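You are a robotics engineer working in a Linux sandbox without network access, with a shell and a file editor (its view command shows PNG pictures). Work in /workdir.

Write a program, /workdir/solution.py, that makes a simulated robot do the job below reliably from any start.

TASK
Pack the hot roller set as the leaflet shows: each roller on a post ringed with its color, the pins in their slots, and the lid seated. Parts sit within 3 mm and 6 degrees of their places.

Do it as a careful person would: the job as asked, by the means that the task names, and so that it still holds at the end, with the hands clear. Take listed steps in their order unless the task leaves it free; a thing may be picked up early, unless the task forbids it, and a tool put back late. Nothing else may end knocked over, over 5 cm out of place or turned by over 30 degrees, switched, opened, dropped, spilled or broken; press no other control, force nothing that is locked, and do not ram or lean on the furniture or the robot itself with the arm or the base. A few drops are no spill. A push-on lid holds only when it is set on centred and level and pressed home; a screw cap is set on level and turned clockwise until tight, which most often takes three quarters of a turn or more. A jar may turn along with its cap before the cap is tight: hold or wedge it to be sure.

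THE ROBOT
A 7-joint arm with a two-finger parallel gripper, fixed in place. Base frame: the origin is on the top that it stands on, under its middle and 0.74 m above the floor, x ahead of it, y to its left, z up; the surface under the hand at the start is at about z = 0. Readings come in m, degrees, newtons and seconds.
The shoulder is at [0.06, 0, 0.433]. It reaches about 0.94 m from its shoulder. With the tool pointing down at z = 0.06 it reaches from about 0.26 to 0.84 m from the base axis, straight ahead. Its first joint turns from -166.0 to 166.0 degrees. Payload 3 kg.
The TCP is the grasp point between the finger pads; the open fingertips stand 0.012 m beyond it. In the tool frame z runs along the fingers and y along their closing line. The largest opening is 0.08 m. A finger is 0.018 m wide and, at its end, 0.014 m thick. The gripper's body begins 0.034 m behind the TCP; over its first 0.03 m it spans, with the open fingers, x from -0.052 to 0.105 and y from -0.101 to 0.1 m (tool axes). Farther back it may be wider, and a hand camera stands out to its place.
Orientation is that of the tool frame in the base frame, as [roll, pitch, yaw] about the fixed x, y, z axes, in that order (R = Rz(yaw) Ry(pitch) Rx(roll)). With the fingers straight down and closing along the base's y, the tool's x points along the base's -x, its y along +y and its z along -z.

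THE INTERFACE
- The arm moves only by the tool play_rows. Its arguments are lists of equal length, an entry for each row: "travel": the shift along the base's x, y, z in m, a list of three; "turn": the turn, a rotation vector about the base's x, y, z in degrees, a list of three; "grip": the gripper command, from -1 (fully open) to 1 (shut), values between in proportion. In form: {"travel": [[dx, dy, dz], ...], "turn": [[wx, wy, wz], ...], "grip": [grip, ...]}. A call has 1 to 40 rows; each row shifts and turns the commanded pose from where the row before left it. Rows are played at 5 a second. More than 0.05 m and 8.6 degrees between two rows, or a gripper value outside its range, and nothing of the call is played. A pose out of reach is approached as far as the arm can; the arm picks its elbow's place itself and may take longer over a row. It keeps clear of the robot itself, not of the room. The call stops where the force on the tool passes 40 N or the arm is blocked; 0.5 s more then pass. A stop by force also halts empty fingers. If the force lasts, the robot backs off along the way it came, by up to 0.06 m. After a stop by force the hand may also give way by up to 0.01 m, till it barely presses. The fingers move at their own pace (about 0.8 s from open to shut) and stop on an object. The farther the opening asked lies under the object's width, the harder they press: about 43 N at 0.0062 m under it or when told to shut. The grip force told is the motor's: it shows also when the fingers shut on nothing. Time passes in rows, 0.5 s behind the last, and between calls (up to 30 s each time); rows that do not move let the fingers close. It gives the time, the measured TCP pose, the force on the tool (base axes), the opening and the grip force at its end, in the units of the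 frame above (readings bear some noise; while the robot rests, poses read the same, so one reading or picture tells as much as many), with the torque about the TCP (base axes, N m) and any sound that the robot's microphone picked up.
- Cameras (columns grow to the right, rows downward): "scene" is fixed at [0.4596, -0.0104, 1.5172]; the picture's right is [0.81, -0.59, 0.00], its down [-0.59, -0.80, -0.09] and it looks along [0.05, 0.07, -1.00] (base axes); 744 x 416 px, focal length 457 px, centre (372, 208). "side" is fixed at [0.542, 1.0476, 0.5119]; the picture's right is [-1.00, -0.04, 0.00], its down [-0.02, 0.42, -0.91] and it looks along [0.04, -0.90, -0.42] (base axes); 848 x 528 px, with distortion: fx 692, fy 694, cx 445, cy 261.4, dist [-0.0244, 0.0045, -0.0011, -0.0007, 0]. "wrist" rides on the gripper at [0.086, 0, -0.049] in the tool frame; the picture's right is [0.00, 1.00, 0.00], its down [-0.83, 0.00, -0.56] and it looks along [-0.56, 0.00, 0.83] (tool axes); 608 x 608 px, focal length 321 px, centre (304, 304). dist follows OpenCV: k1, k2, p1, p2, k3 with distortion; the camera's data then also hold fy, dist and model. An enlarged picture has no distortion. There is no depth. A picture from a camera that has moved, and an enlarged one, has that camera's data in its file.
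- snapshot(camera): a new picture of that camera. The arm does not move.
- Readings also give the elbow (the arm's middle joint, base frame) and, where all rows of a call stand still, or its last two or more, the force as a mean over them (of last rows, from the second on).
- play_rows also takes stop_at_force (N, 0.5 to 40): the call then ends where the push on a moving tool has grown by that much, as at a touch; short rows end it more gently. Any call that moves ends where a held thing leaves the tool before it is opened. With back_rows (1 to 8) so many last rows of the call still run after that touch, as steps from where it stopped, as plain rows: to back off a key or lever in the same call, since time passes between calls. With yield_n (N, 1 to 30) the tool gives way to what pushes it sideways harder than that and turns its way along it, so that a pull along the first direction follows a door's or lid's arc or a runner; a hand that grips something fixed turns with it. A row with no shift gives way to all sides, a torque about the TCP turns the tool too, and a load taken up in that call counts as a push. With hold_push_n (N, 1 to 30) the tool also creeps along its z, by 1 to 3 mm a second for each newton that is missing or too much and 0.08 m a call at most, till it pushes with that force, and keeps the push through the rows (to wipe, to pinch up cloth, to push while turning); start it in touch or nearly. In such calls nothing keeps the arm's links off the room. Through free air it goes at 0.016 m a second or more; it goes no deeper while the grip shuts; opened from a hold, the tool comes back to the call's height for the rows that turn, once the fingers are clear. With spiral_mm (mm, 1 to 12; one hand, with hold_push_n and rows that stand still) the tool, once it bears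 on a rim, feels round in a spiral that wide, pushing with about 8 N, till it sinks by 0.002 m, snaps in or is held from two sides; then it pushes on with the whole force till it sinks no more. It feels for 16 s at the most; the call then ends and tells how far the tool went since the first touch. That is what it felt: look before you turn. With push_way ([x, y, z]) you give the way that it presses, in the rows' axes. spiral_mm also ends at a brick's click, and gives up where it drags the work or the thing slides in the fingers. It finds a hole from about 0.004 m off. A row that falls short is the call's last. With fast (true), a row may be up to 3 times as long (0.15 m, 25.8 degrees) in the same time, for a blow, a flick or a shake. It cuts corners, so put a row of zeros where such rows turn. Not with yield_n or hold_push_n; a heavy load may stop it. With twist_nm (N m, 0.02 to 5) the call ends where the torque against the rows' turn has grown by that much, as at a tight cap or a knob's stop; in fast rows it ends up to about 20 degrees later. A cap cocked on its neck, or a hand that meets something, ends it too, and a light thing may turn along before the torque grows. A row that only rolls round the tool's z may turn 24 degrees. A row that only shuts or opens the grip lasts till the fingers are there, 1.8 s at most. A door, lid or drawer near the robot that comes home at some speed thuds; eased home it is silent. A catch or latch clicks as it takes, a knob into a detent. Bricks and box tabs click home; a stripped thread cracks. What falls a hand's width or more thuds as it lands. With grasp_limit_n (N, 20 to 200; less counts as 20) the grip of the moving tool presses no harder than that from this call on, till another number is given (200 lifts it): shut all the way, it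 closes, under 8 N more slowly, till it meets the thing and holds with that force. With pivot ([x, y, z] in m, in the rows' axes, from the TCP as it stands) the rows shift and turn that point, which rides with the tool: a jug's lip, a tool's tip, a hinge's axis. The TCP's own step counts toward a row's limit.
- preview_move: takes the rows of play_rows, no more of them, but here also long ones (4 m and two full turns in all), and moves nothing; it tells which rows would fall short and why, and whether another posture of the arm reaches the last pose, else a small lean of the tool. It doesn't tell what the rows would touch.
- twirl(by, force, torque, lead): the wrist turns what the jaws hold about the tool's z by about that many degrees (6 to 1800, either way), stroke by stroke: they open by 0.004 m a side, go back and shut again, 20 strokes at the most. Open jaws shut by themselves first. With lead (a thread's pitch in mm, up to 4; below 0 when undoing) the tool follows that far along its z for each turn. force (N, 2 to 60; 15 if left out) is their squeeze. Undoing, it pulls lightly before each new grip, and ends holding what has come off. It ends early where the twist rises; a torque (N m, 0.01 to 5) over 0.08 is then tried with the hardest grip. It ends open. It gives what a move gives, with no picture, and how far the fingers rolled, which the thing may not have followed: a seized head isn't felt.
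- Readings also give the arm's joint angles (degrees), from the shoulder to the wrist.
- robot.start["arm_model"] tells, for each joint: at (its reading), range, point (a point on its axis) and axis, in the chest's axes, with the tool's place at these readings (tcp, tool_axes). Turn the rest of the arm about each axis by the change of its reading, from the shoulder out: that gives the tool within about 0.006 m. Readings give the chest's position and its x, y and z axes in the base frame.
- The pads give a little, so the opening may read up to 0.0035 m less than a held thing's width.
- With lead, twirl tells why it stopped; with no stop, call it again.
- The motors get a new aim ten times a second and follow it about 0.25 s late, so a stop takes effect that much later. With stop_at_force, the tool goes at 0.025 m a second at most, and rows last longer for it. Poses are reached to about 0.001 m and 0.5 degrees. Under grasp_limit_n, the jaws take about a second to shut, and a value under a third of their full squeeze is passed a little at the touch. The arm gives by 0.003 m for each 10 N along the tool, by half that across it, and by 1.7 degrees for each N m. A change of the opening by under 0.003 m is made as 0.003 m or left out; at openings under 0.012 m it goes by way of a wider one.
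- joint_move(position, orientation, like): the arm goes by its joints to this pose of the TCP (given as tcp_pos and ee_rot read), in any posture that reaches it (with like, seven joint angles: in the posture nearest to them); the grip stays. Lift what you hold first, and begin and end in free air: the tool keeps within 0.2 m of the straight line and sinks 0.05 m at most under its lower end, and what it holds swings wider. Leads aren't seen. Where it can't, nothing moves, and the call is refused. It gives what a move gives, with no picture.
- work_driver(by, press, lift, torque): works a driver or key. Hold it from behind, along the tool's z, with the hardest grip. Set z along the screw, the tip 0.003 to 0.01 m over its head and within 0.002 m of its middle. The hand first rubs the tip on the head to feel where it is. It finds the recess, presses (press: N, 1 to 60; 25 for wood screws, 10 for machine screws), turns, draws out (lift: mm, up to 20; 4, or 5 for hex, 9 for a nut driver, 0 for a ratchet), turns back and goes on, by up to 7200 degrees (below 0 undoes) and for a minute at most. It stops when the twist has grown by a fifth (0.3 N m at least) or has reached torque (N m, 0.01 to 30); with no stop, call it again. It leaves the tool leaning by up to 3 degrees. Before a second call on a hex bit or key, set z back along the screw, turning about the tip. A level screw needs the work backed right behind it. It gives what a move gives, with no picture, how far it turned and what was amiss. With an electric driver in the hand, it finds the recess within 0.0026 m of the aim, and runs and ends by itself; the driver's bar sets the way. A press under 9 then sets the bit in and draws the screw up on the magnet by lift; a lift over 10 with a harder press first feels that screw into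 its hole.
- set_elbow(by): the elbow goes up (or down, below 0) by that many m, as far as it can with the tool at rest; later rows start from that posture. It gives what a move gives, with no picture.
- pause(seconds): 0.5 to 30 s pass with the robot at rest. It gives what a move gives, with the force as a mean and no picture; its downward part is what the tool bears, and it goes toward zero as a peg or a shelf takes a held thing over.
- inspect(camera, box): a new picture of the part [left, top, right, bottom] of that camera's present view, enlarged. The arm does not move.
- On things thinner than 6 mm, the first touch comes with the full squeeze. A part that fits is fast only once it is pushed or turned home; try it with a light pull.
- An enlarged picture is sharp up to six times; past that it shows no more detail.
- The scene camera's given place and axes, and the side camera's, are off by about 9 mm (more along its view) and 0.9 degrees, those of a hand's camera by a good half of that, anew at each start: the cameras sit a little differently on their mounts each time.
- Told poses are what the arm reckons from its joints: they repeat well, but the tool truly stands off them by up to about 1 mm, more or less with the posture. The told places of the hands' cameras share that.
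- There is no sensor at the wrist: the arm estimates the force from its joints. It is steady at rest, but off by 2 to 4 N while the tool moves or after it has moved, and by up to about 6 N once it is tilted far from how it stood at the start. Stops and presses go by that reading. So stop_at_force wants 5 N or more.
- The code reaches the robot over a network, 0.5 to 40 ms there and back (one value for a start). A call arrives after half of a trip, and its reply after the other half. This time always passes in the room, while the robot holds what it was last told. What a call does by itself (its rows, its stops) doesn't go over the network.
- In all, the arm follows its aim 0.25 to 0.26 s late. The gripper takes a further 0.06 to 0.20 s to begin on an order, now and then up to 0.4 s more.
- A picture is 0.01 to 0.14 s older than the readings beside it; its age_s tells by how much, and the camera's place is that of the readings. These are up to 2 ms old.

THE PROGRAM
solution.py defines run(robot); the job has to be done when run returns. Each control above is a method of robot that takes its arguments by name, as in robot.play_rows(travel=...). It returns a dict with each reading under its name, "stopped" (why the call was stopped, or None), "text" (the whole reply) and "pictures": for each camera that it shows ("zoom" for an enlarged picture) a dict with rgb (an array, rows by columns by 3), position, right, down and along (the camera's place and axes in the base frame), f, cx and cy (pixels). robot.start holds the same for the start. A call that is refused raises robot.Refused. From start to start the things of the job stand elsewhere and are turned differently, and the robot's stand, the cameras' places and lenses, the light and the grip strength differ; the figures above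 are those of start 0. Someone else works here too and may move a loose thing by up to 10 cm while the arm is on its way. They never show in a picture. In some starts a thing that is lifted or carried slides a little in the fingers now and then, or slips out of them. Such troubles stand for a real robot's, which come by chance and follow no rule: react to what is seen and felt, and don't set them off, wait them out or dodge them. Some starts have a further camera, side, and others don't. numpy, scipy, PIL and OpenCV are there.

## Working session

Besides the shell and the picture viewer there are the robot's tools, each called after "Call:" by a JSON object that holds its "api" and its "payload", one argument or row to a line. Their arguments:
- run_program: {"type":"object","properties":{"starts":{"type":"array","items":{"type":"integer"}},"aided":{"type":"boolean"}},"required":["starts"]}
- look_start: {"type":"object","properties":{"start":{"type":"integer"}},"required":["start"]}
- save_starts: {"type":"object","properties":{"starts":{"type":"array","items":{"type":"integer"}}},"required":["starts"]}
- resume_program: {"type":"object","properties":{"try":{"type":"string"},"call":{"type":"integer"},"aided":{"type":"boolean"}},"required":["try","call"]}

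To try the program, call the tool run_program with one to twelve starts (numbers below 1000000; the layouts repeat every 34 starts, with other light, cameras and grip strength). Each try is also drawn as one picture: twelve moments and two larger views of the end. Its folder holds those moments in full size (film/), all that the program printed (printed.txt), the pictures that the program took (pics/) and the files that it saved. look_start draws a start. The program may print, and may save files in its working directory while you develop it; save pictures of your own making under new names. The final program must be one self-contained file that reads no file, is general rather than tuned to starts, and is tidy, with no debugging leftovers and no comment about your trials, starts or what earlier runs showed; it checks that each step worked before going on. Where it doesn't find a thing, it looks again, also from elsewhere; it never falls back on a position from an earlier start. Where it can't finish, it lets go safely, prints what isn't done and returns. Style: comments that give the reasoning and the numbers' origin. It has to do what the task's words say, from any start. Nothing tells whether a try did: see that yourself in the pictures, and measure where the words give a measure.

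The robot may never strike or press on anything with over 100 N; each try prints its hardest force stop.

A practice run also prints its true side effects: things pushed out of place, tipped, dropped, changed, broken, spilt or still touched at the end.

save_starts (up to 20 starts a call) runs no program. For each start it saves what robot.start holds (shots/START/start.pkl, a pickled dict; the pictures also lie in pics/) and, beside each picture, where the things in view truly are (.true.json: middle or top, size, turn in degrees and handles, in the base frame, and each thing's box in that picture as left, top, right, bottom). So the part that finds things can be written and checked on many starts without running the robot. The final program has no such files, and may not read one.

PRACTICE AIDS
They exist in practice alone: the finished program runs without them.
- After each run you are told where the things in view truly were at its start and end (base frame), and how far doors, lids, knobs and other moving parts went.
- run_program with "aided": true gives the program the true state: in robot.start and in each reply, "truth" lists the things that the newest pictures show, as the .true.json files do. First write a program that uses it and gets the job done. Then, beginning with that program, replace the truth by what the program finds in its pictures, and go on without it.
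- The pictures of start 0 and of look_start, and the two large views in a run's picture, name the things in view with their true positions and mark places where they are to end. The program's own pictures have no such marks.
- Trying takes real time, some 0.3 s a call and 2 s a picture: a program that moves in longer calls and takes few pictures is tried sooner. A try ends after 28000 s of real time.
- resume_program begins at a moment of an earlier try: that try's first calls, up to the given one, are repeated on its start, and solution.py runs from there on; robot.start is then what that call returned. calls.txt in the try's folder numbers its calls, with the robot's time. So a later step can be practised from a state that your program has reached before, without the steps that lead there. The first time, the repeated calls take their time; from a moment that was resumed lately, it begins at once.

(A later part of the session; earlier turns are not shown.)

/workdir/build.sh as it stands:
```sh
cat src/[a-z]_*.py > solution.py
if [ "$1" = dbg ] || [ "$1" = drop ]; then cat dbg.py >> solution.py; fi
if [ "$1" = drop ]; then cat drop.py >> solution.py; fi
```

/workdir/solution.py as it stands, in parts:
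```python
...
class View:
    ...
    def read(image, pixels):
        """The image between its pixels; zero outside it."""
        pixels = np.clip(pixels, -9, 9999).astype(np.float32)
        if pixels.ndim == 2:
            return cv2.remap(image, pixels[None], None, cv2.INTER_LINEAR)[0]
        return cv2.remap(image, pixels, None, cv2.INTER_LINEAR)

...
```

Call:
{"api": "run_program", "payload": {
  "starts": [214,206,208,212]
}}

```text
start 214: the program ran to its end; ended at 1395 s after 1082 calls; force stops 0; side effects: none; picture: runs/063_start214/film.png
truly, at the start (base frame, m): roller heater middle [0.217, 0.521, 0.046], turned 179.0 degrees; jumbo roller middle [0.198, 0.195, 0.031], turned 4.0 degrees; jumbo roller middle [0.313, 0.148, 0.031], turned 95.0 degrees; jumbo roller middle [0.301, 0.278, 0.031], turned -108.0 degrees; jumbo roller middle [0.225, -0.031, 0.031], turned 67.0 degrees; large roller middle [0.056, 0.356, 0.031], turned 13.0 degrees; large roller middle [0.292, 0.207, 0.031], turned 62.0 degrees; large roller middle [0.355, 0.07, 0.031], turned 101.0 degrees; small roller middle [0.385, 0.351, 0.031], turned 87.0 degrees; small roller middle [0.427, -0.025, 0.031], turned -154.0 degrees; roller pin middle [0.11, 0.668, 0.035], turned -82.0 degrees; roller pin middle [0.14, 0.672, 0.035], turned -82.0 degrees; roller pin middle [0.169, 0.676, 0.035], turned -82.0 degrees; roller pin middle [0.196, 0.68, 0.035], turned -82.0 degrees; roller pin middle [0.226, 0.684, 0.035], turned -82.0 degrees; roller lid middle [0.221, 0.836, 0.051], turned -3.0 degrees
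truly, at the end (base frame, m): roller heater middle [0.216, 0.521, 0.046], turned 179.0 degrees; jumbo roller middle [0.161, 0.49, 0.077], turned 78.0 degrees; jumbo roller middle [0.325, 0.487, 0.077], turned 79.0 degrees; jumbo roller middle [0.216, 0.489, 0.077], turned -49.0 degrees; jumbo roller middle [0.27, 0.488, 0.077], turned -8.0 degrees; large roller middle [0.33, 0.554, 0.077], turned -63.0 degrees; large roller middle [0.284, 0.555, 0.077], turned 61.0 degrees; large roller middle [0.236, 0.556, 0.077], turned 101.0 degrees; small roller middle [0.152, 0.556, 0.077], turned 176.0 degrees; small roller middle [0.193, 0.556, 0.077], turned -19.0 degrees; roller pin middle [0.104, 0.569, 0.08], turned -1.0 degrees; roller pin middle [0.104, 0.521, 0.08], turned -1.0 degrees; roller pin middle [0.104, 0.545, 0.08], turned -1.0 degrees; roller pin middle [0.103, 0.499, 0.08], turned -1.0 degrees; roller pin middle [0.128, 0.613, 0.012], turned -12.0 degrees; roller lid middle [0.221, 0.837, 0.051], turned -3.0 degrees
Setback: the pin slipped out of the fingers.
Setback: a pin is not to be seen.
Setback: the pin slipped out of the fingers.
781 pin rake [0.15  0.763 0.003] [-0.  1.  0.] [-90.  15.   0.] [-0.045  0.727  0.02 ] [-90.  15.   0.] 211
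882 pin 11 [-0.013  0.76   0.003] [-0.  1.  0.] [-130.   30.    0.] [0.103 0.529 0.103] [-91. -52.   0.] 2
Setback: a pin is not to be seen.
Setback: a pin is not to be seen.
Setback: a pin is not to be seen.
Setback: a pin is not to be seen.
Setback: a pin is not to be seen.
Setback: a pin is not to be seen.
Setback: a pin is not to be seen.
Setback: a pin is not to be seen.
Setback: a pin is not to be seen.
Setback: a pin is not to be seen.
Setback: a pin is not to be seen.
Setback: a pin is not to be seen.
Setback: a pin is not to be seen.
Setback: a pin is not to be seen.
Setback: a pin is not to be seen.
Setback: a pin is not to be seen.
Setback: a pin is not to be seen.
Setback: a pin is not to be seen.
Setback: a pin is not to be seen.
Setback: a pin is not to be seen.
Setback: a pin is not to be seen.
Setback: a pin is not to be seen.
Setback: a pin is not to be seen.
Setback: a pin is not to be seen.
Not done; still to be packed: 1 x pin, 1 x lid.

start 206: the program ran to its end; ended at 1132 s after 688 calls; force stops 0; side effects: none; picture: runs/063_start206/film.png
truly, at the start (base frame, m): roller heater middle [0.272, 0.189, 0.046], turned -94.0 degrees; jumbo roller middle [0.167, -0.252, 0.031], turned -147.0 degrees; jumbo roller middle [0.329, -0.335, 0.031], turned 145.0 degrees; jumbo roller middle [0.354, -0.047, 0.031], turned -169.0 degrees; jumbo roller middle [0.449, 0.07, 0.031], turned -179.0 degrees; large roller middle [0.371, -0.14, 0.031], turned 111.0 degrees; large roller middle [0.446, -0.023, 0.031], turned -68.0 degrees; large roller middle [0.127, 0.247, 0.031], turned -125.0 degrees; small roller middle [0.435, -0.169, 0.031], turned 90.0 degrees; small roller middle [0.485, -0.232, 0.031], turned 112.0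 degrees; roller pin middle [0.289, 0.426, 0.035], turned -97.0 degrees; roller pin middle [0.319, 0.422, 0.035], turned -97.0 degrees; roller pin middle [0.349, 0.419, 0.035], turned -97.0 degrees; roller pin middle [0.375, 0.415, 0.035], turned -97.0 degrees; roller pin middle [0.405, 0.412, 0.035], turned -97.0 degrees; roller lid middle [0.401, 0.638, 0.051], turned 125.0 degrees
truly, at the end (base frame, m): roller heater middle [0.272, 0.189, 0.046], turned -94.0 degrees; jumbo roller middle [0.304, 0.186, 0.077], turned -48.0 degrees; jumbo roller middle [0.308, 0.241, 0.077], turned -115.0 degrees; jumbo roller middle [0.312, 0.296, 0.077], turned -114.0 degrees; jumbo roller middle [0.3, 0.131, 0.077], turned -153.0 degrees; large roller middle [0.242, 0.258, 0.077], turned -133.0 degrees; large roller middle [0.239, 0.211, 0.077], turned 18.0 degrees; large roller middle [0.245, 0.305, 0.077], turned -115.0 degrees; small roller middle [0.233, 0.126, 0.077], turned 145.0 degrees; small roller middle [0.236, 0.167, 0.077], turned -162.0 degrees; roller pin middle [0.241, 0.077, 0.08], turned -94.0 degrees; roller pin middle [0.269, 0.258, 0.076], turned -72.0 degrees; roller pin middle [0.215, 0.08, 0.08], turned -94.0 degrees; roller pin middle [0.265, 0.076, 0.08], turned -94.0 degrees; roller pin middle [0.311, 0.073, 0.08], turned -94.0 degrees; roller lid middle [0.401, 0.638, 0.051], turned 125.0 degrees
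Setback: the pin slipped out of the fingers.
Setback: the pin slipped out of the fingers.
566 pin rake [0.385 0.342 0.003] [-0.  1.  0.] [30. 30. -0.] [0.428 0.176 0.021] [30. 30. -0.] 171
649 pin None [0.433 0.235 0.003] [-0.  1.  0.] [88.  0.  0.] [ 0.409 -0.147  0.014] [-44.   0.   0.] 1
727 pin 13 [ 0.447 -0.185  0.003] [-0.  1.  0.] [136.  45.   0.] [0.325 0.071 0.105] [176. -45.   0.] 3
Setback: no grip leaves room for the pin.
Setback: no grip leaves room for the pin.
Setback: no grip leaves room for the pin.
Setback: no grip leaves room for the pin.
Setback: no grip leaves room for the pin.
Setback: no grip leaves room for the pin.
Setback: no grip leaves room for the pin.
Setback: no grip leaves room for the pin.
Setback: no grip leaves room for the pin.
Setback: no grip leaves room for the pin.
Setback: no grip leaves room for the pin.
Setback: no grip leaves room for the pin.
Not done; still to be packed: 1 x pin, 1 x lid.

start 208: the program ran to its end; ended at 950 s after 615 calls; force stops 0; side effects: none; picture: runs/063_start208/film.png
truly, at the start (base frame, m): roller heater middle [0.461, 0.064, 0.046], turned -132.0 degrees; jumbo roller middle [0.037, -0.18, 0.031], turned -43.0 degrees; jumbo roller middle [0.192, -0.188, 0.031], turned -65.0 degrees; jumbo roller middle [0.11, -0.267, 0.031], turned 111.0 degrees; jumbo roller middle [0.282, -0.271, 0.031], turned 177.0 degrees; large roller middle [0.575, -0.088, 0.031], turned -20.0 degrees; large roller middle [0.347, 0.222, 0.031], turned 165.0 degrees; large roller middle [0.263, -0.089, 0.031], turned -148.0 degrees; small roller middle [0.342, -0.315, 0.031], turned 57.0 degrees; small roller middle [0.621, -0.039, 0.031], turned -24.0 degrees; roller pin middle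 [0.59, 0.231, 0.035], turned -120.0 degrees; roller pin middle [0.617, 0.216, 0.035], turned -120.0 degrees; roller pin middle [0.643, 0.201, 0.035], turned -120.0 degrees; roller pin middle [0.666, 0.188, 0.035], turned -120.0 degrees; roller pin middle [0.692, 0.173, 0.035], turned -120.0 degrees; roller lid middle [0.786, 0.345, 0.051], turned -81.0 degrees
truly, at the end (base frame, m): roller heater middle [0.461, 0.064, 0.046], turned -132.0 degrees; jumbo roller middle [0.558, 0.124, 0.077], turned 66.0 degrees; jumbo roller middle [0.447, 0.001, 0.077], turned -17.0 degrees; jumbo roller middle [0.484, 0.043, 0.077], turned -171.0 degrees; jumbo roller middle [0.521, 0.083, 0.077], turned -119.0 degrees; large roller middle [0.447, 0.102, 0.077], turned 57.0 degrees; large roller middle [0.511, 0.172, 0.077], turned -176.0 degrees; large roller middle [0.479, 0.138, 0.077], turned -83.0 degrees; small roller middle [0.39, 0.039, 0.077], turned 105.0 degrees; small roller middle [0.418, 0.069, 0.077], turned 10.0 degrees; roller pin middle [0.403, -0.035, 0.08], turned -132.0 degrees; roller pin middle [0.478, 0.113, 0.058], turned -40.0 degrees; roller pin middle [0.349, 0.013, 0.08], turned -132.0 degrees; roller pin middle [0.385, -0.02, 0.08], turned -132.0 degrees; roller pin middle [0.366, -0.004, 0.08], turned -132.0 degrees; roller lid middle [0.786, 0.345, 0.051], turned -81.0 degrees
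Setback: the pin slipped out of the fingers.
Setback: the pin slipped out of the fingers.
Setback: no grip leaves room for the pin.
Setback: no grip leaves room for the pin.
Setback: no grip leaves room for the pin.
Setback: no grip leaves room for the pin.
Setback: no grip leaves room for the pin.
Setback: no grip leaves room for the pin.
Setback: no grip leaves room for the pin.
Setback: no grip leaves room for the pin.
Setback: no grip leaves room for the pin.
Setback: no grip leaves room for the pin.
Setback: no grip leaves room for the pin.
Setback: no grip leaves room for the pin.
Not done; still to be packed: 1 x pin, 1 x lid.

start 212: the program ran to its end; ended at 1057 s after 613 calls; force stops 0; side effects: none; picture: runs/063_start212/film.png
truly, at the start (base frame, m): roller heater middle [0.412, 0.001, 0.046], turned -144.0 degrees; jumbo roller middle [0.36, -0.262, 0.031], turned -97.0 degrees; jumbo roller middle [0.317, -0.349, 0.031], turned -79.0 degrees; jumbo roller middle [0.205, -0.414, 0.031], turned 27.0 degrees; jumbo roller middle [0.257, 0.094, 0.031], turned 64.0 degrees; large roller middle [0.199, -0.133, 0.031], turned 9.0 degrees; large roller middle [0.126, -0.36, 0.031], turned -35.0 degrees; large roller middle [0.457, -0.162, 0.031], turned -61.0 degrees; small roller middle [0.259, -0.22, 0.031], turned -65.0 degrees; small roller middle [0.156, -0.213, 0.031], turned 27.0 degrees; roller pin middle [0.509, 0.214, 0.035], turned -128.0 degrees; roller pin middle [0.533, 0.195, 0.035], turned -128.0 degrees; roller pin middle [0.556, 0.177, 0.035], turned -128.0 degrees; roller pin middle [0.578, 0.16, 0.035], turned -128.0 degrees; roller pin middle [0.601, 0.142, 0.035], turned -128.0 degrees; roller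 lid middle [0.781, 0.277, 0.051], turned 133.0 degrees
truly, at the end (base frame, m): roller heater middle [0.412, 0.001, 0.046], turned -144.0 degrees; jumbo roller middle [0.52, 0.039, 0.077], turned -61.0 degrees; jumbo roller middle [0.431, -0.026, 0.077], turned -27.0 degrees; jumbo roller middle [0.386, -0.058, 0.077], turned 78.0 degrees; jumbo roller middle [0.476, 0.007, 0.077], turned 40.0 degrees; large roller middle [0.484, 0.095, 0.077], turned 75.0 degrees; large roller middle [0.446, 0.068, 0.077], turned 91.0 degrees; large roller middle [0.408, 0.04, 0.077], turned -10.0 degrees; small roller middle [0.339, -0.01, 0.077], turned -30.0 degrees; small roller middle [0.373, 0.014, 0.077], turned 94.0 degrees; roller pin middle [0.306, -0.046, 0.08], turned 36.0 degrees; roller pin middle [0.293, -0.029, 0.08], turned -144.0 degrees; roller pin middle [0.321, -0.065, 0.08], turned -144.0 degrees; roller pin middle [0.336, -0.086, 0.08], turned -144.0 degrees; roller pin middle [0.348, -0.104, 0.08], turned -144.0 degrees; roller lid middle [0.413, 0.0, 0.09], turned -144.0 degrees
Setback: the pin slipped out of the fingers.
444 pin 11 [0.453 0.156 0.001] [-0.01  0.45  0.89] [-51. -33.  -1.] [ 0.326 -0.073  0.103] [126. -52.  -0.] 7
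Setback: there is no free way for the arm.
516 pin 10 [0.454 0.157 0.   ] [-0.02  0.46  0.89] [129.  38.   1.] [ 0.311 -0.054  0.101] [-54.  57.   0.] 4
Setback: the pin slipped out of the fingers.
Setback: no grip leaves room for the pin.
Setback: no grip leaves room for the pin.
743 pin rake [0.582 0.093 0.003] [-0.  1.  0.] [60. 30.  0.] [0.66  0.055 0.021] [60. 30.  0.] 161
826 pin None [0.707 0.025 0.003] [-0.  1.  0.] [-38.   0.   0.] [ 0.319 -0.276  0.014] [-68.   0.   0.] 1
940 pin 13 [ 0.34  -0.326  0.003] [-0.  1.  0.] [112.  45.   0.] [ 0.358 -0.117  0.105] [126. -45.   0.] 3
Done: all rollers and pins are packed and the lid is seated.
```

```bash
cd /workdir && sh build.sh && cmp solution.py cand_063.py && grep -c "dev only" solution.py; python3 -c "import solution"
```

```text
0
```

Call:
{"api": "run_program", "payload": {
  "starts": [218,219,220,221,222,223,224,225,226,227,228,229]
}}

```text
start 218: the program ran to its end; ended at 575 s after 386 calls; force stops 0; side effects: none; picture: runs/064_start218/film.png
truly, at the start (base frame, m): roller heater middle [0.317, 0.146, 0.046], turned -10.0 degrees; jumbo roller middle [0.279, -0.1, 0.031], turned 106.0 degrees; jumbo roller middle [0.21, -0.358, 0.031], turned -108.0 degrees; jumbo roller middle [0.354, -0.215, 0.031], turned -86.0 degrees; jumbo roller middle [0.387, -0.325, 0.031], turned -130.0 degrees; large roller middle [0.213, -0.006, 0.031], turned -110.0 degrees; large roller middle [0.189, -0.18, 0.031], turned 164.0 degrees; large roller middle [0.247, -0.172, 0.031], turned -16.0 degrees; small roller middle [0.336, -0.088, 0.031], turned 106.0 degrees; small roller middle [0.416, -0.124, 0.031], turned 125.0 degrees; roller pin middle [0.233, 0.322, 0.035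], turned -102.0 degrees; roller pin middle [0.263, 0.316, 0.035], turned -102.0 degrees; roller pin middle [0.292, 0.31, 0.035], turned -102.0 degrees; roller pin middle [0.318, 0.305, 0.035], turned -102.0 degrees; roller pin middle [0.347, 0.299, 0.035], turned -102.0 degrees; roller lid middle [0.325, 0.534, 0.051], turned -105.0 degrees
truly, at the end (base frame, m): roller heater middle [0.317, 0.146, 0.046], turned -10.0 degrees; jumbo roller middle [0.377, 0.167, 0.077], turned 170.0 degrees; jumbo roller middle [0.268, 0.186, 0.077], turned -28.0 degrees; jumbo roller middle [0.214, 0.196, 0.077], turned 9.0 degrees; jumbo roller middle [0.322, 0.177, 0.077], turned -65.0 degrees; large roller middle [0.291, 0.114, 0.077], turned -160.0 degrees; large roller middle [0.199, 0.131, 0.077], turned -131.0 degrees; large roller middle [0.245, 0.122, 0.077], turned 35.0 degrees; small roller middle [0.375, 0.1, 0.077], turned 66.0 degrees; small roller middle [0.335, 0.107, 0.077], turned 130.0 degrees; roller pin middle [0.433, 0.149, 0.08], turned 170.0 degrees; roller pin middle [0.437, 0.175, 0.08], turned 170.0 degrees; roller pin middle [0.428, 0.125, 0.08], turned 170.0 degrees; roller pin middle [0.424, 0.102, 0.08], turned 170.0 degrees; roller pin middle [0.42, 0.078, 0.08], turned 170.0 degrees; roller lid middle [0.318, 0.145, 0.09], turned 170.0 degrees
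Done: all rollers and pins are packed and the lid is seated.

start 219: the program ran to its end; ended at 592 s after 384 calls; force stops 0; side effects: none; picture: runs/064_start219/film.png
truly, at the start (base frame, m): roller heater middle [0.344, 0.378, 0.046], turned -85.0 degrees; jumbo roller middle [0.322, -0.138, 0.031], turned 23.0 degrees; jumbo roller middle [0.096, 0.252, 0.031], turned -66.0 degrees; jumbo roller middle [0.486, 0.049, 0.031], turned 56.0 degrees; jumbo roller middle [0.251, -0.004, 0.031], turned 102.0 degrees; large roller middle [0.408, 0.006, 0.031], turned 139.0 degrees; large roller middle [0.398, 0.136, 0.031], turned -133.0 degrees; large roller middle [0.203, 0.187, 0.031], turned -114.0 degrees; small roller middle [0.248, 0.099, 0.031], turned 165.0 degrees; small roller middle [0.327, 0.031, 0.031], turned -115.0 degrees; roller pin middle [0.276, 0.633, 0.035], turned -77.0 degrees; roller pin middle [0.305, 0.64, 0.035], turned -77.0 degrees; roller pin middle [0.335, 0.646, 0.035], turned -77.0 degrees; roller pin middle [0.361, 0.652, 0.035], turned -77.0 degrees; roller pin middle [0.39, 0.658, 0.035], turned -77.0 degrees; roller lid middle [0.206, 0.836, 0.051], turned 152.0 degrees
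truly, at the end (base frame, m): roller heater middle [0.344, 0.378, 0.046], turned -85.0 degrees; jumbo roller middle [0.371, 0.436, 0.077], turned 118.0 degrees; jumbo roller middle [0.366, 0.49, 0.077], turned -77.0 degrees; jumbo roller middle [0.376, 0.381, 0.077], turned 91.0 degrees; jumbo roller middle [0.38, 0.326, 0.077], turned 167.0 degrees; large roller middle [0.307, 0.395, 0.077], turned -126.0 degrees; large roller middle [0.299, 0.489, 0.077], turned -53.0 degrees; large roller middle [0.303, 0.442, 0.077], turned -21.0 degrees; small roller middle [0.311, 0.351, 0.077], turned -160.0 degrees; small roller middle [0.314, 0.31, 0.077], turned -80.0 degrees; roller pin middle [0.376, 0.268, 0.08], turned -85.0 degrees; roller pin middle [0.304, 0.261, 0.08], turned -85.0 degrees; roller pin middle [0.352, 0.265, 0.08], turned -85.0 degrees; roller pin middle [0.4, 0.27, 0.08], turned -85.0 degrees; roller pin middle [0.328, 0.263, 0.08], turned -85.0 degrees; roller lid middle [0.343, 0.379, 0.09], turned 95.0 degrees
Done: all rollers and pins are packed and the lid is seated.

start 220: the program ran to its end; ended at 592 s after 382 calls; force stops 0; side effects: none; picture: runs/064_start220/film.png
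truly, at the start (base frame, m): roller heater middle [0.172, -0.324, 0.046], turned 175.0 degrees; jumbo roller middle [0.348, -0.604, 0.031], turned 145.0 degrees; jumbo roller middle [0.185, -0.691, 0.031], turned -28.0 degrees; jumbo roller middle [0.364, -0.501, 0.031], turned -26.0 degrees; jumbo roller middle [0.408, -0.683, 0.031], turned -125.0 degrees; large roller middle [0.171, -0.785, 0.031], turned 59.0 degrees; large roller middle [0.45, -0.542, 0.031], turned 17.0 degrees; large roller middle [0.341, -0.68, 0.031], turned -133.0 degrees; small roller middle [0.261, -0.6, 0.031], turned 90.0 degrees; small roller middle [0.369, -0.742, 0.031], turned -177.0 degrees; roller pin middle [0.308, -0.094, 0.035], turned -118.0 degrees; roller pin middle [0.335, -0.108, 0.035], turned -118.0 degrees; roller pin middle [0.362, -0.122, 0.035], turned -118.0 degrees; roller pin middle [0.385, -0.134, 0.035], turned -118.0 degrees; roller pin middle [0.412, -0.148, 0.035], turned -118.0 degrees; roller lid middle [0.326, 0.07, 0.051], turned 167.0 degrees
truly, at the end (base frame, m): roller heater middle [0.172, -0.324, 0.046], turned 175.0 degrees; jumbo roller middle [0.224, -0.361, 0.077], turned 140.0 degrees; jumbo roller middle [0.115, -0.352, 0.077], turned -17.0 degrees; jumbo roller middle [0.279, -0.366, 0.077], turned -16.0 degrees; jumbo roller middle [0.17, -0.357, 0.077], turned -116.0 degrees; large roller middle [0.289, -0.299, 0.077], turned 84.0 degrees; large roller middle [0.195, -0.291, 0.077], turned 56.0 degrees; large roller middle [0.242, -0.296, 0.077], turned -63.0 degrees; small roller middle [0.111, -0.284, 0.077], turned 100.0 degrees; small roller middle [0.151, -0.287, 0.077], turned -123.0 degrees; roller pin middle [0.06, -0.316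, 0.08], turned 175.0 degrees; roller pin middle [0.055, -0.364, 0.08], turned 175.0 degrees; roller pin middle [0.058, -0.338, 0.08], turned 175.0 degrees; roller pin middle [0.061, -0.292, 0.08], turned 175.0 degrees; roller pin middle [0.064, -0.265, 0.08], turned 175.0 degrees; roller lid middle [0.173, -0.324, 0.09], turned 175.0 degrees
Done: all rollers and pins are packed and the lid is seated.

start 221: the program ran to its end; ended at 746 s after 478 calls; force stops 0; side effects: none; picture: runs/064_start221/film.png
truly, at the start (base frame, m): roller heater middle [0.387, 0.209, 0.046], turned 146.0 degrees; jumbo roller middle [0.599, 0.027, 0.031], turned 59.0 degrees; jumbo roller middle [0.316, -0.223, 0.031], turned 163.0 degrees; jumbo roller middle [0.257, -0.286, 0.031], turned 167.0 degrees; jumbo roller middle [0.44, -0.221, 0.031], turned 64.0 degrees; large roller middle [0.348, -0.043, 0.031], turned -133.0 degrees; large roller middle [0.349, -0.144, 0.031], turned 52.0 degrees; large roller middle [0.465, -0.081, 0.031], turned -23.0 degrees; small roller middle [0.219, -0.122, 0.031], turned -114.0 degrees; small roller middle [0.539, -0.03, 0.031], turned -111.0 degrees; roller pin middle [0.564, 0.313, 0.035], turned -147.0 degrees; roller pin middle [0.581, 0.288, 0.035], turned -147.0 degrees; roller pin middle [0.597, 0.263, 0.035], turned -147.0 degrees; roller pin middle [0.612, 0.241, 0.035], turned -147.0 degrees; roller pin middle [0.628, 0.216, 0.035], turned -147.0 degrees; roller lid middle [0.853, 0.342, 0.051], turned -84.0 degrees
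truly, at the end (base frame, m): roller heater middle [0.387, 0.209, 0.046], turned 146.0 degrees; jumbo roller middle [0.461, 0.122, 0.077], turned 39.0 degrees; jumbo roller middle [0.323, 0.214, 0.077], turned -81.0 degrees; jumbo roller middle [0.369, 0.183, 0.077], turned -153.0 degrees; jumbo roller middle [0.415, 0.152, 0.077], turned 134.0 degrees; large roller middle [0.423, 0.227, 0.077], turned -123.0 degrees; large roller middle [0.501, 0.175, 0.077], turned 48.0 degrees; large roller middle [0.463, 0.201, 0.077], turned -44.0 degrees; small roller middle [0.386, 0.252, 0.077], turned -172.0 degrees; small roller middle [0.352, 0.275, 0.077], turned -11.0 degrees; roller pin middle [0.279, 0.253, 0.08], turned -34.0 degrees; roller pin middle [0.32, 0.311, 0.08], turned -34.0 degrees; roller pin middle [0.308, 0.294, 0.08], turned 146.0 degrees; roller pin middle [0.293, 0.272, 0.08], turned 146.0 degrees; roller pin middle [0.266, 0.232, 0.08], turned 146.0 degrees; roller lid middle [0.386, 0.209, 0.09], turned 146.0 degrees
Setback: the small roller slipped out of the fingers.
Done: all rollers and pins are packed and the lid is seated.

start 222: the program ran to its end; ended at 593 s after 389 calls; force stops 0; side effects: none; picture: runs/064_start222/film.png
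truly, at the start (base frame, m): roller heater middle [0.467, 0.121, 0.046], turned 139.0 degrees; jumbo roller middle [0.273, -0.036, 0.031], turned 96.0 degrees; jumbo roller middle [0.479, -0.105, 0.031], turned 111.0 degrees; jumbo roller middle [0.213, -0.388, 0.031], turned 58.0 degrees; jumbo roller middle [0.305, -0.247, 0.031], turned -123.0 degrees; large roller middle [0.374, -0.141, 0.031], turned 57.0 degrees; large roller middle [0.036, -0.248, 0.031], turned -144.0 degrees; large roller middle [0.356, 0.0, 0.031], turned -159.0 degrees; small roller middle [0.097, -0.289, 0.031], turned -31.0 degrees; small roller middle [0.432, -0.179, 0.031], turned -117.0 degrees; roller pin middle [0.478, 0.312, 0.035], turned -138.0 degrees; roller pin middle [0.498, 0.29, 0.035], turned -138.0 degrees; roller pin middle [0.518, 0.268, 0.035], turned -138.0 degrees; roller pin middle [0.536, 0.248, 0.035], turned -138.0 degrees; roller pin middle [0.557, 0.226, 0.035], turned -138.0 degrees; roller lid middle [0.788, 0.22, 0.051], turned -37.0 degrees
truly, at the end (base frame, m): roller heater middle [0.467, 0.121, 0.046], turned 139.0 degrees; jumbo roller middle [0.53, 0.024, 0.077], turned 116.0 degrees; jumbo roller middle [0.405, 0.132, 0.077], turned 114.0 degrees; jumbo roller middle [0.487, 0.06, 0.077], turned 108.0 degrees; jumbo roller middle [0.446, 0.096, 0.077], turned -89.0 degrees; large roller middle [0.506, 0.134, 0.077], turned 46.0 degrees; large roller middle [0.576, 0.072, 0.077], turned -51.0 degrees; large roller middle [0.541, 0.103, 0.077], turned 174.0 degrees; small roller middle [0.472, 0.162, 0.077], turned 19.0 degrees; small roller middle [0.441, 0.189, 0.077], turned -8.0 degrees; roller pin middle [0.35, 0.16, 0.08], turned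 -41.0 degrees; roller pin middle [0.412, 0.231, 0.08], turned 139.0 degrees; roller pin middle [0.381, 0.194, 0.08], turned 139.0 degrees; roller pin middle [0.396, 0.212, 0.08], turned -41.0 degrees; roller pin middle [0.367, 0.177, 0.08], turned -41.0 degrees; roller lid middle [0.467, 0.12, 0.09], turned -41.0 degrees
Done: all rollers and pins are packed and the lid is seated.

start 223: the program ran to its end; ended at 566 s after 381 calls; force stops 0; side effects: none; picture: runs/064_start223/film.png
truly, at the start (base frame, m): roller heater middle [0.252, 0.258, 0.046], turned -93.0 degrees; jumbo roller middle [0.32, -0.084, 0.031], turned 129.0 degrees; jumbo roller middle [0.084, 0.36, 0.031], turned -131.0 degrees; jumbo roller middle [0.455, 0.202, 0.031], turned -157.0 degrees; jumbo roller middle [0.209, -0.179, 0.031], turned 157.0 degrees; large roller middle [0.216, 0.048, 0.031], turned -121.0 degrees; large roller middle [0.412, 0.058, 0.031], turned -86.0 degrees; large roller middle [0.424, -0.049, 0.031], turned -168.0 degrees; small roller middle [0.391, 0.382, 0.031], turned 177.0 degrees; small roller middle [0.379, -0.102, 0.031], turned -11.0 degrees; roller pin middle [0.272, 0.506, 0.035], turned -97.0 degrees; roller pin middle [0.302, 0.502, 0.035], turned -97.0 degrees; roller pin middle [0.331, 0.498, 0.035], turned -97.0 degrees; roller pin middle [0.358, 0.495, 0.035], turned -97.0 degrees; roller pin middle [0.388, 0.491, 0.035], turned -97.0 degrees; roller lid middle [0.296, 0.678, 0.051], turned 10.0 degrees
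truly, at the end (base frame, m): roller heater middle [0.252, 0.258, 0.046], turned -93.0 degrees; jumbo roller middle [0.281, 0.201, 0.077], turned -174.0 degrees; jumbo roller middle [0.291, 0.366, 0.077], turned -165.0 degrees; jumbo roller middle [0.284, 0.255, 0.077], turned -130.0 degrees; jumbo roller middle [0.287, 0.311, 0.077], turned -101.0 degrees; large roller middle [0.224, 0.373, 0.077], turned -3.0 degrees; large roller middle [0.221, 0.327, 0.077], turned 0.0 degrees; large roller middle [0.218, 0.279, 0.077], turned -82.0 degrees; small roller middle [0.216, 0.236, 0.077], turned -172.0 degrees; small roller middle [0.213, 0.195, 0.077], turned 45.0 degrees; roller pin middle [0.222, 0.146, 0.08], turned -95.0 degrees; roller pin middle [0.27, 0.143, 0.08], turned -93.0 degrees; roller pin middle [0.199, 0.148, 0.08], turned -93.0 degrees; roller pin middle [0.244, 0.145, 0.08], turned -93.0 degrees; roller pin middle [0.292, 0.143, 0.08], turned -93.0 degrees; roller lid middle [0.253, 0.257, 0.09], turned 86.0 degrees
Done: all rollers and pins are packed and the lid is seated.

start 224: the program ran to its end; ended at 581 s after 377 calls; force stops 0; side effects: none; picture: runs/064_start224/film.png
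truly, at the start (base frame, m): roller heater middle [0.355, -0.089, 0.046], turned -142.0 degrees; jumbo roller middle [0.244, -0.391, 0.031], turned -83.0 degrees; jumbo roller middle [0.129, -0.201, 0.031], turned -167.0 degrees; jumbo roller middle [0.183, -0.453, 0.031], turned 4.0 degrees; jumbo roller middle [0.174, -0.286, 0.031], turned -159.0 degrees; large roller middle [0.148, -0.386, 0.031], turned 26.0 degrees; large roller middle [0.046, -0.213, 0.031], turned 71.0 degrees; large roller middle [0.287, 0.082, 0.031], turned -41.0 degrees; small roller middle [-0.014, -0.461, 0.031], turned -11.0 degrees; small roller middle [0.376, -0.264, 0.031], turned 169.0 degrees; roller pin middle [0.399, 0.165, 0.035], turned -134.0 degrees; roller pin middle [0.421, 0.144, 0.035], turned -134.0 degrees; roller pin middle [0.442, 0.123, 0.035], turned -134.0 degrees; roller pin middle [0.461, 0.104, 0.035], turned -134.0 degrees; roller pin middle [0.483, 0.083, 0.035], turned -134.0 degrees; roller lid middle [0.663, 0.209, 0.051], turned -158.0 degrees
truly, at the end (base frame, m): roller heater middle [0.355, -0.089, 0.046], turned -142.0 degrees; jumbo roller middle [0.375, -0.115, 0.077], turned -45.0 degrees; jumbo roller middle [0.418, -0.081, 0.077], turned -114.0 degrees; jumbo roller middle [0.332, -0.149, 0.077], turned 57.0 degrees; jumbo roller middle [0.461, -0.047, 0.077], turned -104.0 degrees; large roller middle [0.349, -0.05, 0.077], turned 139.0 degrees; large roller middle [0.423, 0.009, 0.077], turned 140.0 degrees; large roller middle [0.386, -0.021, 0.077], turned -19.0 degrees; small roller middle [0.282, -0.103, 0.077], turned 58.0 degrees; small roller middle [0.314, -0.077, 0.077], turned -167.0 degrees; roller pin middle [0.238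, -0.123, 0.08], turned -142.0 degrees; roller pin middle [0.253, -0.142, 0.08], turned -142.0 degrees; roller pin middle [0.268, -0.16, 0.08], turned -142.0 degrees; roller pin middle [0.282, -0.18, 0.08], turned -142.0 degrees; roller pin middle [0.297, -0.198, 0.08], turned -141.0 degrees; roller lid middle [0.355, -0.09, 0.09], turned -141.0 degrees
Done: all rollers and pins are packed and the lid is seated.

start 225: the program ran to its end; ended at 571 s after 392 calls; force stops 0; side effects: none; picture: runs/064_start225/film.png
truly, at the start (base frame, m): roller heater middle [0.504, 0.186, 0.046], turned 143.0 degrees; jumbo roller middle [0.518, -0.069, 0.031], turned -79.0 degrees; jumbo roller middle [0.266, 0.121, 0.031], turned -117.0 degrees; jumbo roller middle [0.183, -0.224, 0.031], turned 142.0 degrees; jumbo roller middle [0.469, -0.007, 0.031], turned -170.0 degrees; large roller middle [0.323, -0.087, 0.031], turned 142.0 degrees; large roller middle [0.367, -0.162, 0.031], turned -123.0 degrees; large roller middle [0.36, -0.352, 0.031], turned -20.0 degrees; small roller middle [0.411, 0.022, 0.031], turned -20.0 degrees; small roller middle [0.418, -0.122, 0.031], turned -27.0 degrees; roller pin middle [0.583, 0.427, 0.035], turned -133.0 degrees; roller pin middle [0.604, 0.406, 0.035], turned -133.0 degrees; roller pin middle [0.626, 0.386, 0.035], turned -133.0 degrees; roller pin middle [0.646, 0.368, 0.035], turned -133.0 degrees; roller pin middle [0.668, 0.347, 0.035], turned -133.0 degrees; roller lid middle [0.825, 0.42, 0.051], turned -28.0 degrees
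truly, at the end (base frame, m): roller heater middle [0.505, 0.186, 0.046], turned 143.0 degrees; jumbo roller middle [0.485, 0.161, 0.077], turned -86.0 degrees; jumbo roller middle [0.442, 0.193, 0.077], turned -110.0 degrees; jumbo roller middle [0.574, 0.095, 0.077], turned -149.0 degrees; jumbo roller middle [0.53, 0.128, 0.077], turned -178.0 degrees; large roller middle [0.579, 0.175, 0.077], turned 135.0 degrees; large roller middle [0.617, 0.146, 0.077], turned -114.0 degrees; large roller middle [0.541, 0.202, 0.077], turned 34.0 degrees; small roller middle [0.473, 0.253, 0.077], turned 71.0 degrees; small roller middle [0.506, 0.229, 0.077], turned -34.0 degrees; roller pin middle [0.444, 0.294, 0.08], turned -37.0 degrees; roller pin middle [0.429, 0.275, 0.08], turned -37.0 degrees; roller pin middle [0.414, 0.253, 0.08], turned -37.0 degrees; roller pin middle [0.4, 0.236, 0.08], turned -37.0 degrees; roller pin middle [0.386, 0.217, 0.08], turned -37.0 degrees; roller lid middle [0.506, 0.187, 0.09], turned -37.0 degrees
Done: all rollers and pins are packed and the lid is seated.

start 226: the program ran to its end; ended at 894 s after 557 calls; force stops 0; side effects: none; picture: runs/064_start226/film.png
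truly, at the start (base frame, m): roller heater middle [0.183, 0.362, 0.046], turned -31.0 degrees; jumbo roller middle [0.372, 0.165, 0.031], turned 44.0 degrees; jumbo roller middle [0.225, 0.005, 0.031], turned -176.0 degrees; jumbo roller middle [0.246, 0.131, 0.031], turned 166.0 degrees; jumbo roller middle [0.337, 0.088, 0.031], turned -17.0 degrees; large roller middle [0.41, 0.281, 0.031], turned 117.0 degrees; large roller middle [0.327, 0.026, 0.031], turned -100.0 degrees; large roller middle [0.403, 0.55, 0.031], turned -130.0 degrees; small roller middle [0.271, -0.096, 0.031], turned 23.0 degrees; small roller middle [0.312, 0.155, 0.031], turned -5.0 degrees; roller pin middle [0.204, 0.625, 0.035], turned -120.0 degrees; roller pin middle [0.23, 0.61, 0.035], turned -120.0 degrees; roller pin middle [0.256, 0.596, 0.035], turned -120.0 degrees; roller pin middle [0.279, 0.582, 0.035], turned -120.0 degrees; roller pin middle [0.305, 0.568, 0.035], turned -120.0 degrees; roller lid middle [0.274, 0.791, 0.051], turned 169.0 degrees
truly, at the end (base frame, m): roller heater middle [0.183, 0.362, 0.046], turned -31.0 degrees; jumbo roller middle [0.2, 0.39, 0.077], turned 104.0 degrees; jumbo roller middle [0.247, 0.362, 0.077], turned 124.0 degrees; jumbo roller middle [0.105, 0.446, 0.077], turned -135.0 degrees; jumbo roller middle [0.152, 0.418, 0.077], turned 41.0 degrees; large roller middle [0.107, 0.366, 0.077], turned -124.0 degrees; large roller middle [0.067, 0.39, 0.077], turned -26.0 degrees; large roller middle [0.148, 0.342, 0.077], turned -41.0 degrees; small roller middle [0.221, 0.299, 0.077], turned 127.0 degrees; small roller middle [0.186, 0.32, 0.077], turned 71.0 degrees; roller pin middle [0.292, 0.325, 0.08], turned -31.0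 degrees; roller pin middle [0.279, 0.303, 0.08], turned -31.0 degrees; roller pin middle [0.269, 0.285, 0.08], turned -31.0 degrees; roller pin middle [0.304, 0.345, 0.08], turned -31.0 degrees; roller pin middle [0.256, 0.262, 0.08], turned -31.0 degrees; roller lid middle [0.183, 0.362, 0.09], turned -31.0 degrees
Done: all rollers and pins are packed and the lid is seated.

start 227: the program ran to its end; ended at 618 s after 395 calls; force stops 0; side effects: none; picture: runs/064_start227/film.png
truly, at the start (base frame, m): roller heater middle [0.287, -0.229, 0.046], turned -87.0 degrees; jumbo roller middle [0.319, -0.563, 0.031], turned -76.0 degrees; jumbo roller middle [0.122, -0.502, 0.031], turned -78.0 degrees; jumbo roller middle [0.433, -0.366, 0.031], turned -2.0 degrees; jumbo roller middle [0.096, -0.283, 0.031], turned 87.0 degrees; large roller middle [0.386, -0.573, 0.031], turned 134.0 degrees; large roller middle [0.188, -0.501, 0.031], turned 120.0 degrees; large roller middle [0.374, -0.443, 0.031], turned 15.0 degrees; small roller middle [0.206, -0.693, 0.031], turned -139.0 degrees; small roller middle [0.417, -0.283, 0.031], turned 116.0 degrees; roller pin middle [0.272, 0.054, 0.035], turned -124.0 degrees; roller pin middle [0.296, 0.037, 0.035], turned -124.0 degrees; roller pin middle [0.321, 0.02, 0.035], turned -124.0 degrees; roller pin middle [0.343, 0.005, 0.035], turned -124.0 degrees; roller pin middle [0.368, -0.012, 0.035], turned -124.0 degrees; roller lid middle [0.248, 0.265, 0.051], turned 118.0 degrees
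truly, at the end (base frame, m): roller heater middle [0.287, -0.23, 0.046], turned -87.0 degrees; jumbo roller middle [0.314, -0.118, 0.077], turned -28.0 degrees; jumbo roller middle [0.322, -0.283, 0.077], turned -76.0 degrees; jumbo roller middle [0.319, -0.229, 0.077], turned -15.0 degrees; jumbo roller middle [0.317, -0.173, 0.077], turned 104.0 degrees; large roller middle [0.249, -0.164, 0.077], turned 122.0 degrees; large roller middle [0.247, -0.118, 0.077], turned 137.0 degrees; large roller middle [0.252, -0.211, 0.077], turned -12.0 degrees; small roller middle [0.253, -0.255, 0.077], turned -136.0 degrees; small roller middle [0.256, -0.297, 0.077], turned -61.0 degrees; roller pin middle [0.267, -0.344, 0.08], turned 93.0 degrees; roller pin middle [0.291, -0.343, 0.08], turned 93.0 degrees; roller pin middle [0.316, -0.341, 0.08], turned 93.0 degrees; roller pin middle [0.246, -0.345, 0.08], turned 93.0 degrees; roller pin middle [0.341, -0.34, 0.08], turned 93.0 degrees; roller lid middle [0.288, -0.23, 0.09], turned -87.0 degrees
Done: all rollers and pins are packed and the lid is seated.

start 228: the program ran to its end; ended at 579 s after 388 calls; force stops 0; side effects: none; picture: runs/064_start228/film.png
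truly, at the start (base frame, m): roller heater middle [0.402, -0.003, 0.046], turned -121.0 degrees; jumbo roller middle [0.752, -0.316, 0.031], turned -66.0 degrees; jumbo roller middle [0.749, -0.165, 0.031], turned -60.0 degrees; jumbo roller middle [0.817, -0.276, 0.031], turned 158.0 degrees; jumbo roller middle [0.588, -0.172, 0.031], turned -115.0 degrees; large roller middle [0.683, -0.032, 0.031], turned -130.0 degrees; large roller middle [0.615, -0.081, 0.031], turned 116.0 degrees; large roller middle [0.502, -0.143, 0.031], turned 60.0 degrees; small roller middle [0.837, -0.166, 0.031], turned -175.0 degrees; small roller middle [0.563, -0.336, 0.031], turned -158.0 degrees; roller pin middle [0.215, 0.058, 0.035], turned -17.0 degrees; roller pin middle [0.224, 0.087, 0.035], turned -17.0 degrees; roller pin middle [0.233, 0.115, 0.035], turned -17.0 degrees; roller pin middle [0.241, 0.141, 0.035], turned -17.0 degrees; roller pin middle [0.25, 0.169, 0.035], turned -17.0 degrees; roller lid middle [0.311, 0.427, 0.051], turned 32.0 degrees
truly, at the end (base frame, m): roller heater middle [0.402, -0.003, 0.046], turned -121.0 degrees; jumbo roller middle [0.458, 0.028, 0.077], turned -37.0 degrees; jumbo roller middle [0.429, -0.02, 0.077], turned -46.0 degrees; jumbo roller middle [0.486, 0.075, 0.077], turned -172.0 degrees; jumbo roller middle [0.401, -0.066, 0.077], turned -101.0 degrees; large roller middle [0.431, 0.112, 0.077], turned -130.0 degrees; large roller middle [0.382, 0.032, 0.077], turned 176.0 degrees; large roller middle [0.406, 0.072, 0.077], turned 150.0 degrees; small roller middle [0.339, -0.041, 0.077], turned 91.0 degrees; small roller middle [0.36, -0.006, 0.077], turned -114.0 degrees; roller pin middle [0.345, -0.101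, 0.08], turned 59.0 degrees; roller pin middle [0.302, -0.075, 0.08], turned 59.0 degrees; roller pin middle [0.363, -0.112, 0.08], turned 59.0 degrees; roller pin middle [0.322, -0.087, 0.08], turned 59.0 degrees; roller pin middle [0.386, -0.125, 0.08], turned 59.0 degrees; roller lid middle [0.403, -0.003, 0.09], turned 59.0 degrees
Done: all rollers and pins are packed and the lid is seated.

start 229: the program ran to its end; ended at 802 s after 468 calls; force stops 0; side effects: none; picture: runs/064_start229/film.png
truly, at the start (base frame, m): roller heater middle [0.569, 0.012, 0.046], turned -135.0 degrees; jumbo roller middle [0.358, 0.021, 0.031], turned -112.0 degrees; jumbo roller middle [0.368, 0.209, 0.031], turned 16.0 degrees; jumbo roller middle [0.294, -0.036, 0.031], turned 31.0 degrees; jumbo roller middle [0.206, -0.168, 0.031], turned -28.0 degrees; large roller middle [0.409, -0.213, 0.031], turned -5.0 degrees; large roller middle [0.35, -0.165, 0.031], turned -37.0 degrees; large roller middle [0.409, 0.08, 0.031], turned 41.0 degrees; small roller middle [0.538, 0.267, 0.031], turned -160.0 degrees; small roller middle [0.287, -0.112, 0.031], turned -59.0 degrees; roller pin middle [0.688, 0.239, 0.035], turned -121.0 degrees; roller pin middle [0.714, 0.223, 0.035], turned -121.0 degrees; roller pin middle [0.74, 0.208, 0.035], turned -121.0 degrees; roller pin middle [0.763, 0.194, 0.035], turned -121.0 degrees; roller pin middle [0.788, 0.179, 0.035], turned -121.0 degrees; roller lid middle [0.781, 0.473, 0.051], turned 139.0 degrees
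truly, at the end (base frame, m): roller heater middle [0.569, 0.012, 0.046], turned -135.0 degrees; jumbo roller middle [0.592, -0.011, 0.077], turned -127.0 degrees; jumbo roller middle [0.631, 0.028, 0.077], turned -15.0 degrees; jumbo roller middle [0.553, -0.05, 0.077], turned 31.0 degrees; jumbo roller middle [0.67, 0.067, 0.077], turned 32.0 degrees; large roller middle [0.592, 0.083, 0.077], turned 87.0 degrees; large roller middle [0.559, 0.05, 0.077], turned 38.0 degrees; large roller middle [0.625, 0.116, 0.077], turned 12.0 degrees; small roller middle [0.499, -0.009, 0.077], turned 171.0 degrees; small roller middle [0.528, 0.02, 0.077], turned -73.0 degrees; roller pin middle [0.473, -0.052, 0.08], turned -135.0 degrees; roller pin middle [0.49, -0.069, 0.08], turned -135.0 degrees; roller pin middle [0.524, -0.103, 0.08], turned -135.0 degrees; roller pin middle [0.456, -0.035, 0.08], turned -135.0 degrees; roller pin middle [0.507, -0.086, 0.08], turned -135.0 degrees; roller lid middle [0.57, 0.012, 0.09], turned 45.0 degrees
Setback: the small roller slipped out of the fingers.
Setback: the small roller slipped out of the fingers.
Done: all rollers and pins are packed and the lid is seated.
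```

```bash
cd /workdir && cp solution.py good_064.py && cmp solution.py runs/064_start229/solution.py && python3 - <<'E'
import re
s=open('t36.py').read()
D='''D={218:"317 146 -10|377 167 268 186 214 196 322 177 291 114 199 131 245 122 375 100 335 107|433 149 170 437 175 170 428 125 170 424 102 170 420 78 170|318 145 170",
219:"344 378 -85|371 436 366 490 376 381 380 326 307 395 299 489 303 442 311 351 314 310|376 268 -85 304 261 -85 352 265 -85 400 270 -85 328 263 -85|343 379 95",
220:"172 -324 175|224 -361 115 -352 279 -366 170 -357 289 -299 195 -291 242 -296 111 -284 151 -287|60 -316 175 55 -364 175 58 -338 175 61 -292 175 64 -265 175|173 -324 175",
221:"387 209 146|461 122 323 214 369 183 415 152 423 227 501 175 463 201 386 252 352 275|279 253 -34 320 311 -34 308 294 146 293 272 146 266 232 146|386 209 146",
222:"467 121 139|530 24 405 132 487 60 446 96 506 134 576 72 541 103 472 162 441 189|350 160 -41 412 231 139 381 194 139 396 212 -41 367 177 -41|467 120 -41",
223:"252 258 -93|281 201 291 366 284 255 287 311 224 373 221 327 218 279 216 236 213 195|222 146 -95 270 143 -93 199 148 -93 244 145 -93 292 143 -93|253 257 86",
224:"355 -89 -142|375 -115 418 -81 332 -149 461 -47 349 -50 423 9 386 -21 282 -103 314 -77|238 -123 -142 253 -142 -142 268 -160 -142 282 -180 -142 297 -198 -141|355 -90 -141",
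225:"505 186 143|485 161 442 193 574 95 530 128 579 175 617 146 541 202 473 253 506 229|444 294 -37 429 275 -37 414 253 -37 400 236 -37 386 217 -37|506 187 -37",
226:"183 362 -31|200 390 247 362 105 446 152 418 107 366 67 390 148 342 221 299 186 320|292 325 -31 279 303 -31 269 285 -31 304 345 -31 256 262 -31|183 362 -31",
227:"287 -230 -87|314 -118 322 -283 319 -229 317 -173 249 -164 247 -118 252 -211 253 -255 256 -297|267 -344 93 291 -343 93 316 -341 93 246 -345 93 341 -340 93|288 -230 -87",
228:"402 -3 -121|458 28 429 -20 486 75 401 -66 431 112 382 32 406 72 339 -41 360 -6|345 -101 59 302 -75 59 363 -112 59 322 -87 59 386 -125 59|403 -3 59",
229:"569 12 -135|592 -11 631 28 553 -50 670 67 592 83 559 50 625 116 499 -9 528 20|473 -52 -135 490 -69 -135 524 -103 -135 456 -35 -135 507 -86 -135|570 12 45"}
'''
s=s[:s.index('D={')]+D+s[s.index('kinds='):]
open('t36.py','w').write(s)
E
python3 t36.py; grep -v -E "preview|snapshot" runs/064_start226/calls.txt | awk '{d=$2-p; if (d>9) print $0, d; p=$2}' | head -30
```

```text
218 seats used 15 worst mm: rollers 1.3 pins 2.1 lid 1.4 turn 0.0
219 seats used 15 worst mm: rollers 1.0 pins 2.1 lid 1.4 turn 0.0
220 seats used 15 worst mm: rollers 1.6 pins 2.2 lid 1.0 turn 0.0
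221 seats used 15 worst mm: rollers 1.0 pins 2.9 lid 1.0 turn 0.0
222 seats used 15 worst mm: rollers 1.5 pins 1.9 lid 1.0 turn 0.0
223 seats used 15 worst mm: rollers 0.9 pins 1.7 lid 1.4 turn 2.0
224 seats used 15 worst mm: rollers 1.1 pins 2.6 lid 1.0 turn 1.0
225 seats used 15 worst mm: rollers 0.8 pins 2.5 lid 1.4 turn 0.0
226 seats used 15 worst mm: rollers 0.7 pins 1.9 lid 0.0 turn 0.0
227 seats used 15 worst mm: rollers 1.2 pins 1.9 lid 1.0 turn 0.0
228 seats used 15 worst mm: rollers 1.1 pins 1.5 lid 1.0 turn 0.0
229 seats used 15 worst mm: rollers 1.1 pins 2.0 lid 1.0 turn 0.0
437 660.2 s play_rows 13.2
462 708.2 s play_rows 13.1
498 773.9 s play_rows 13.1
543 869.0 s play_rows 21.8
```

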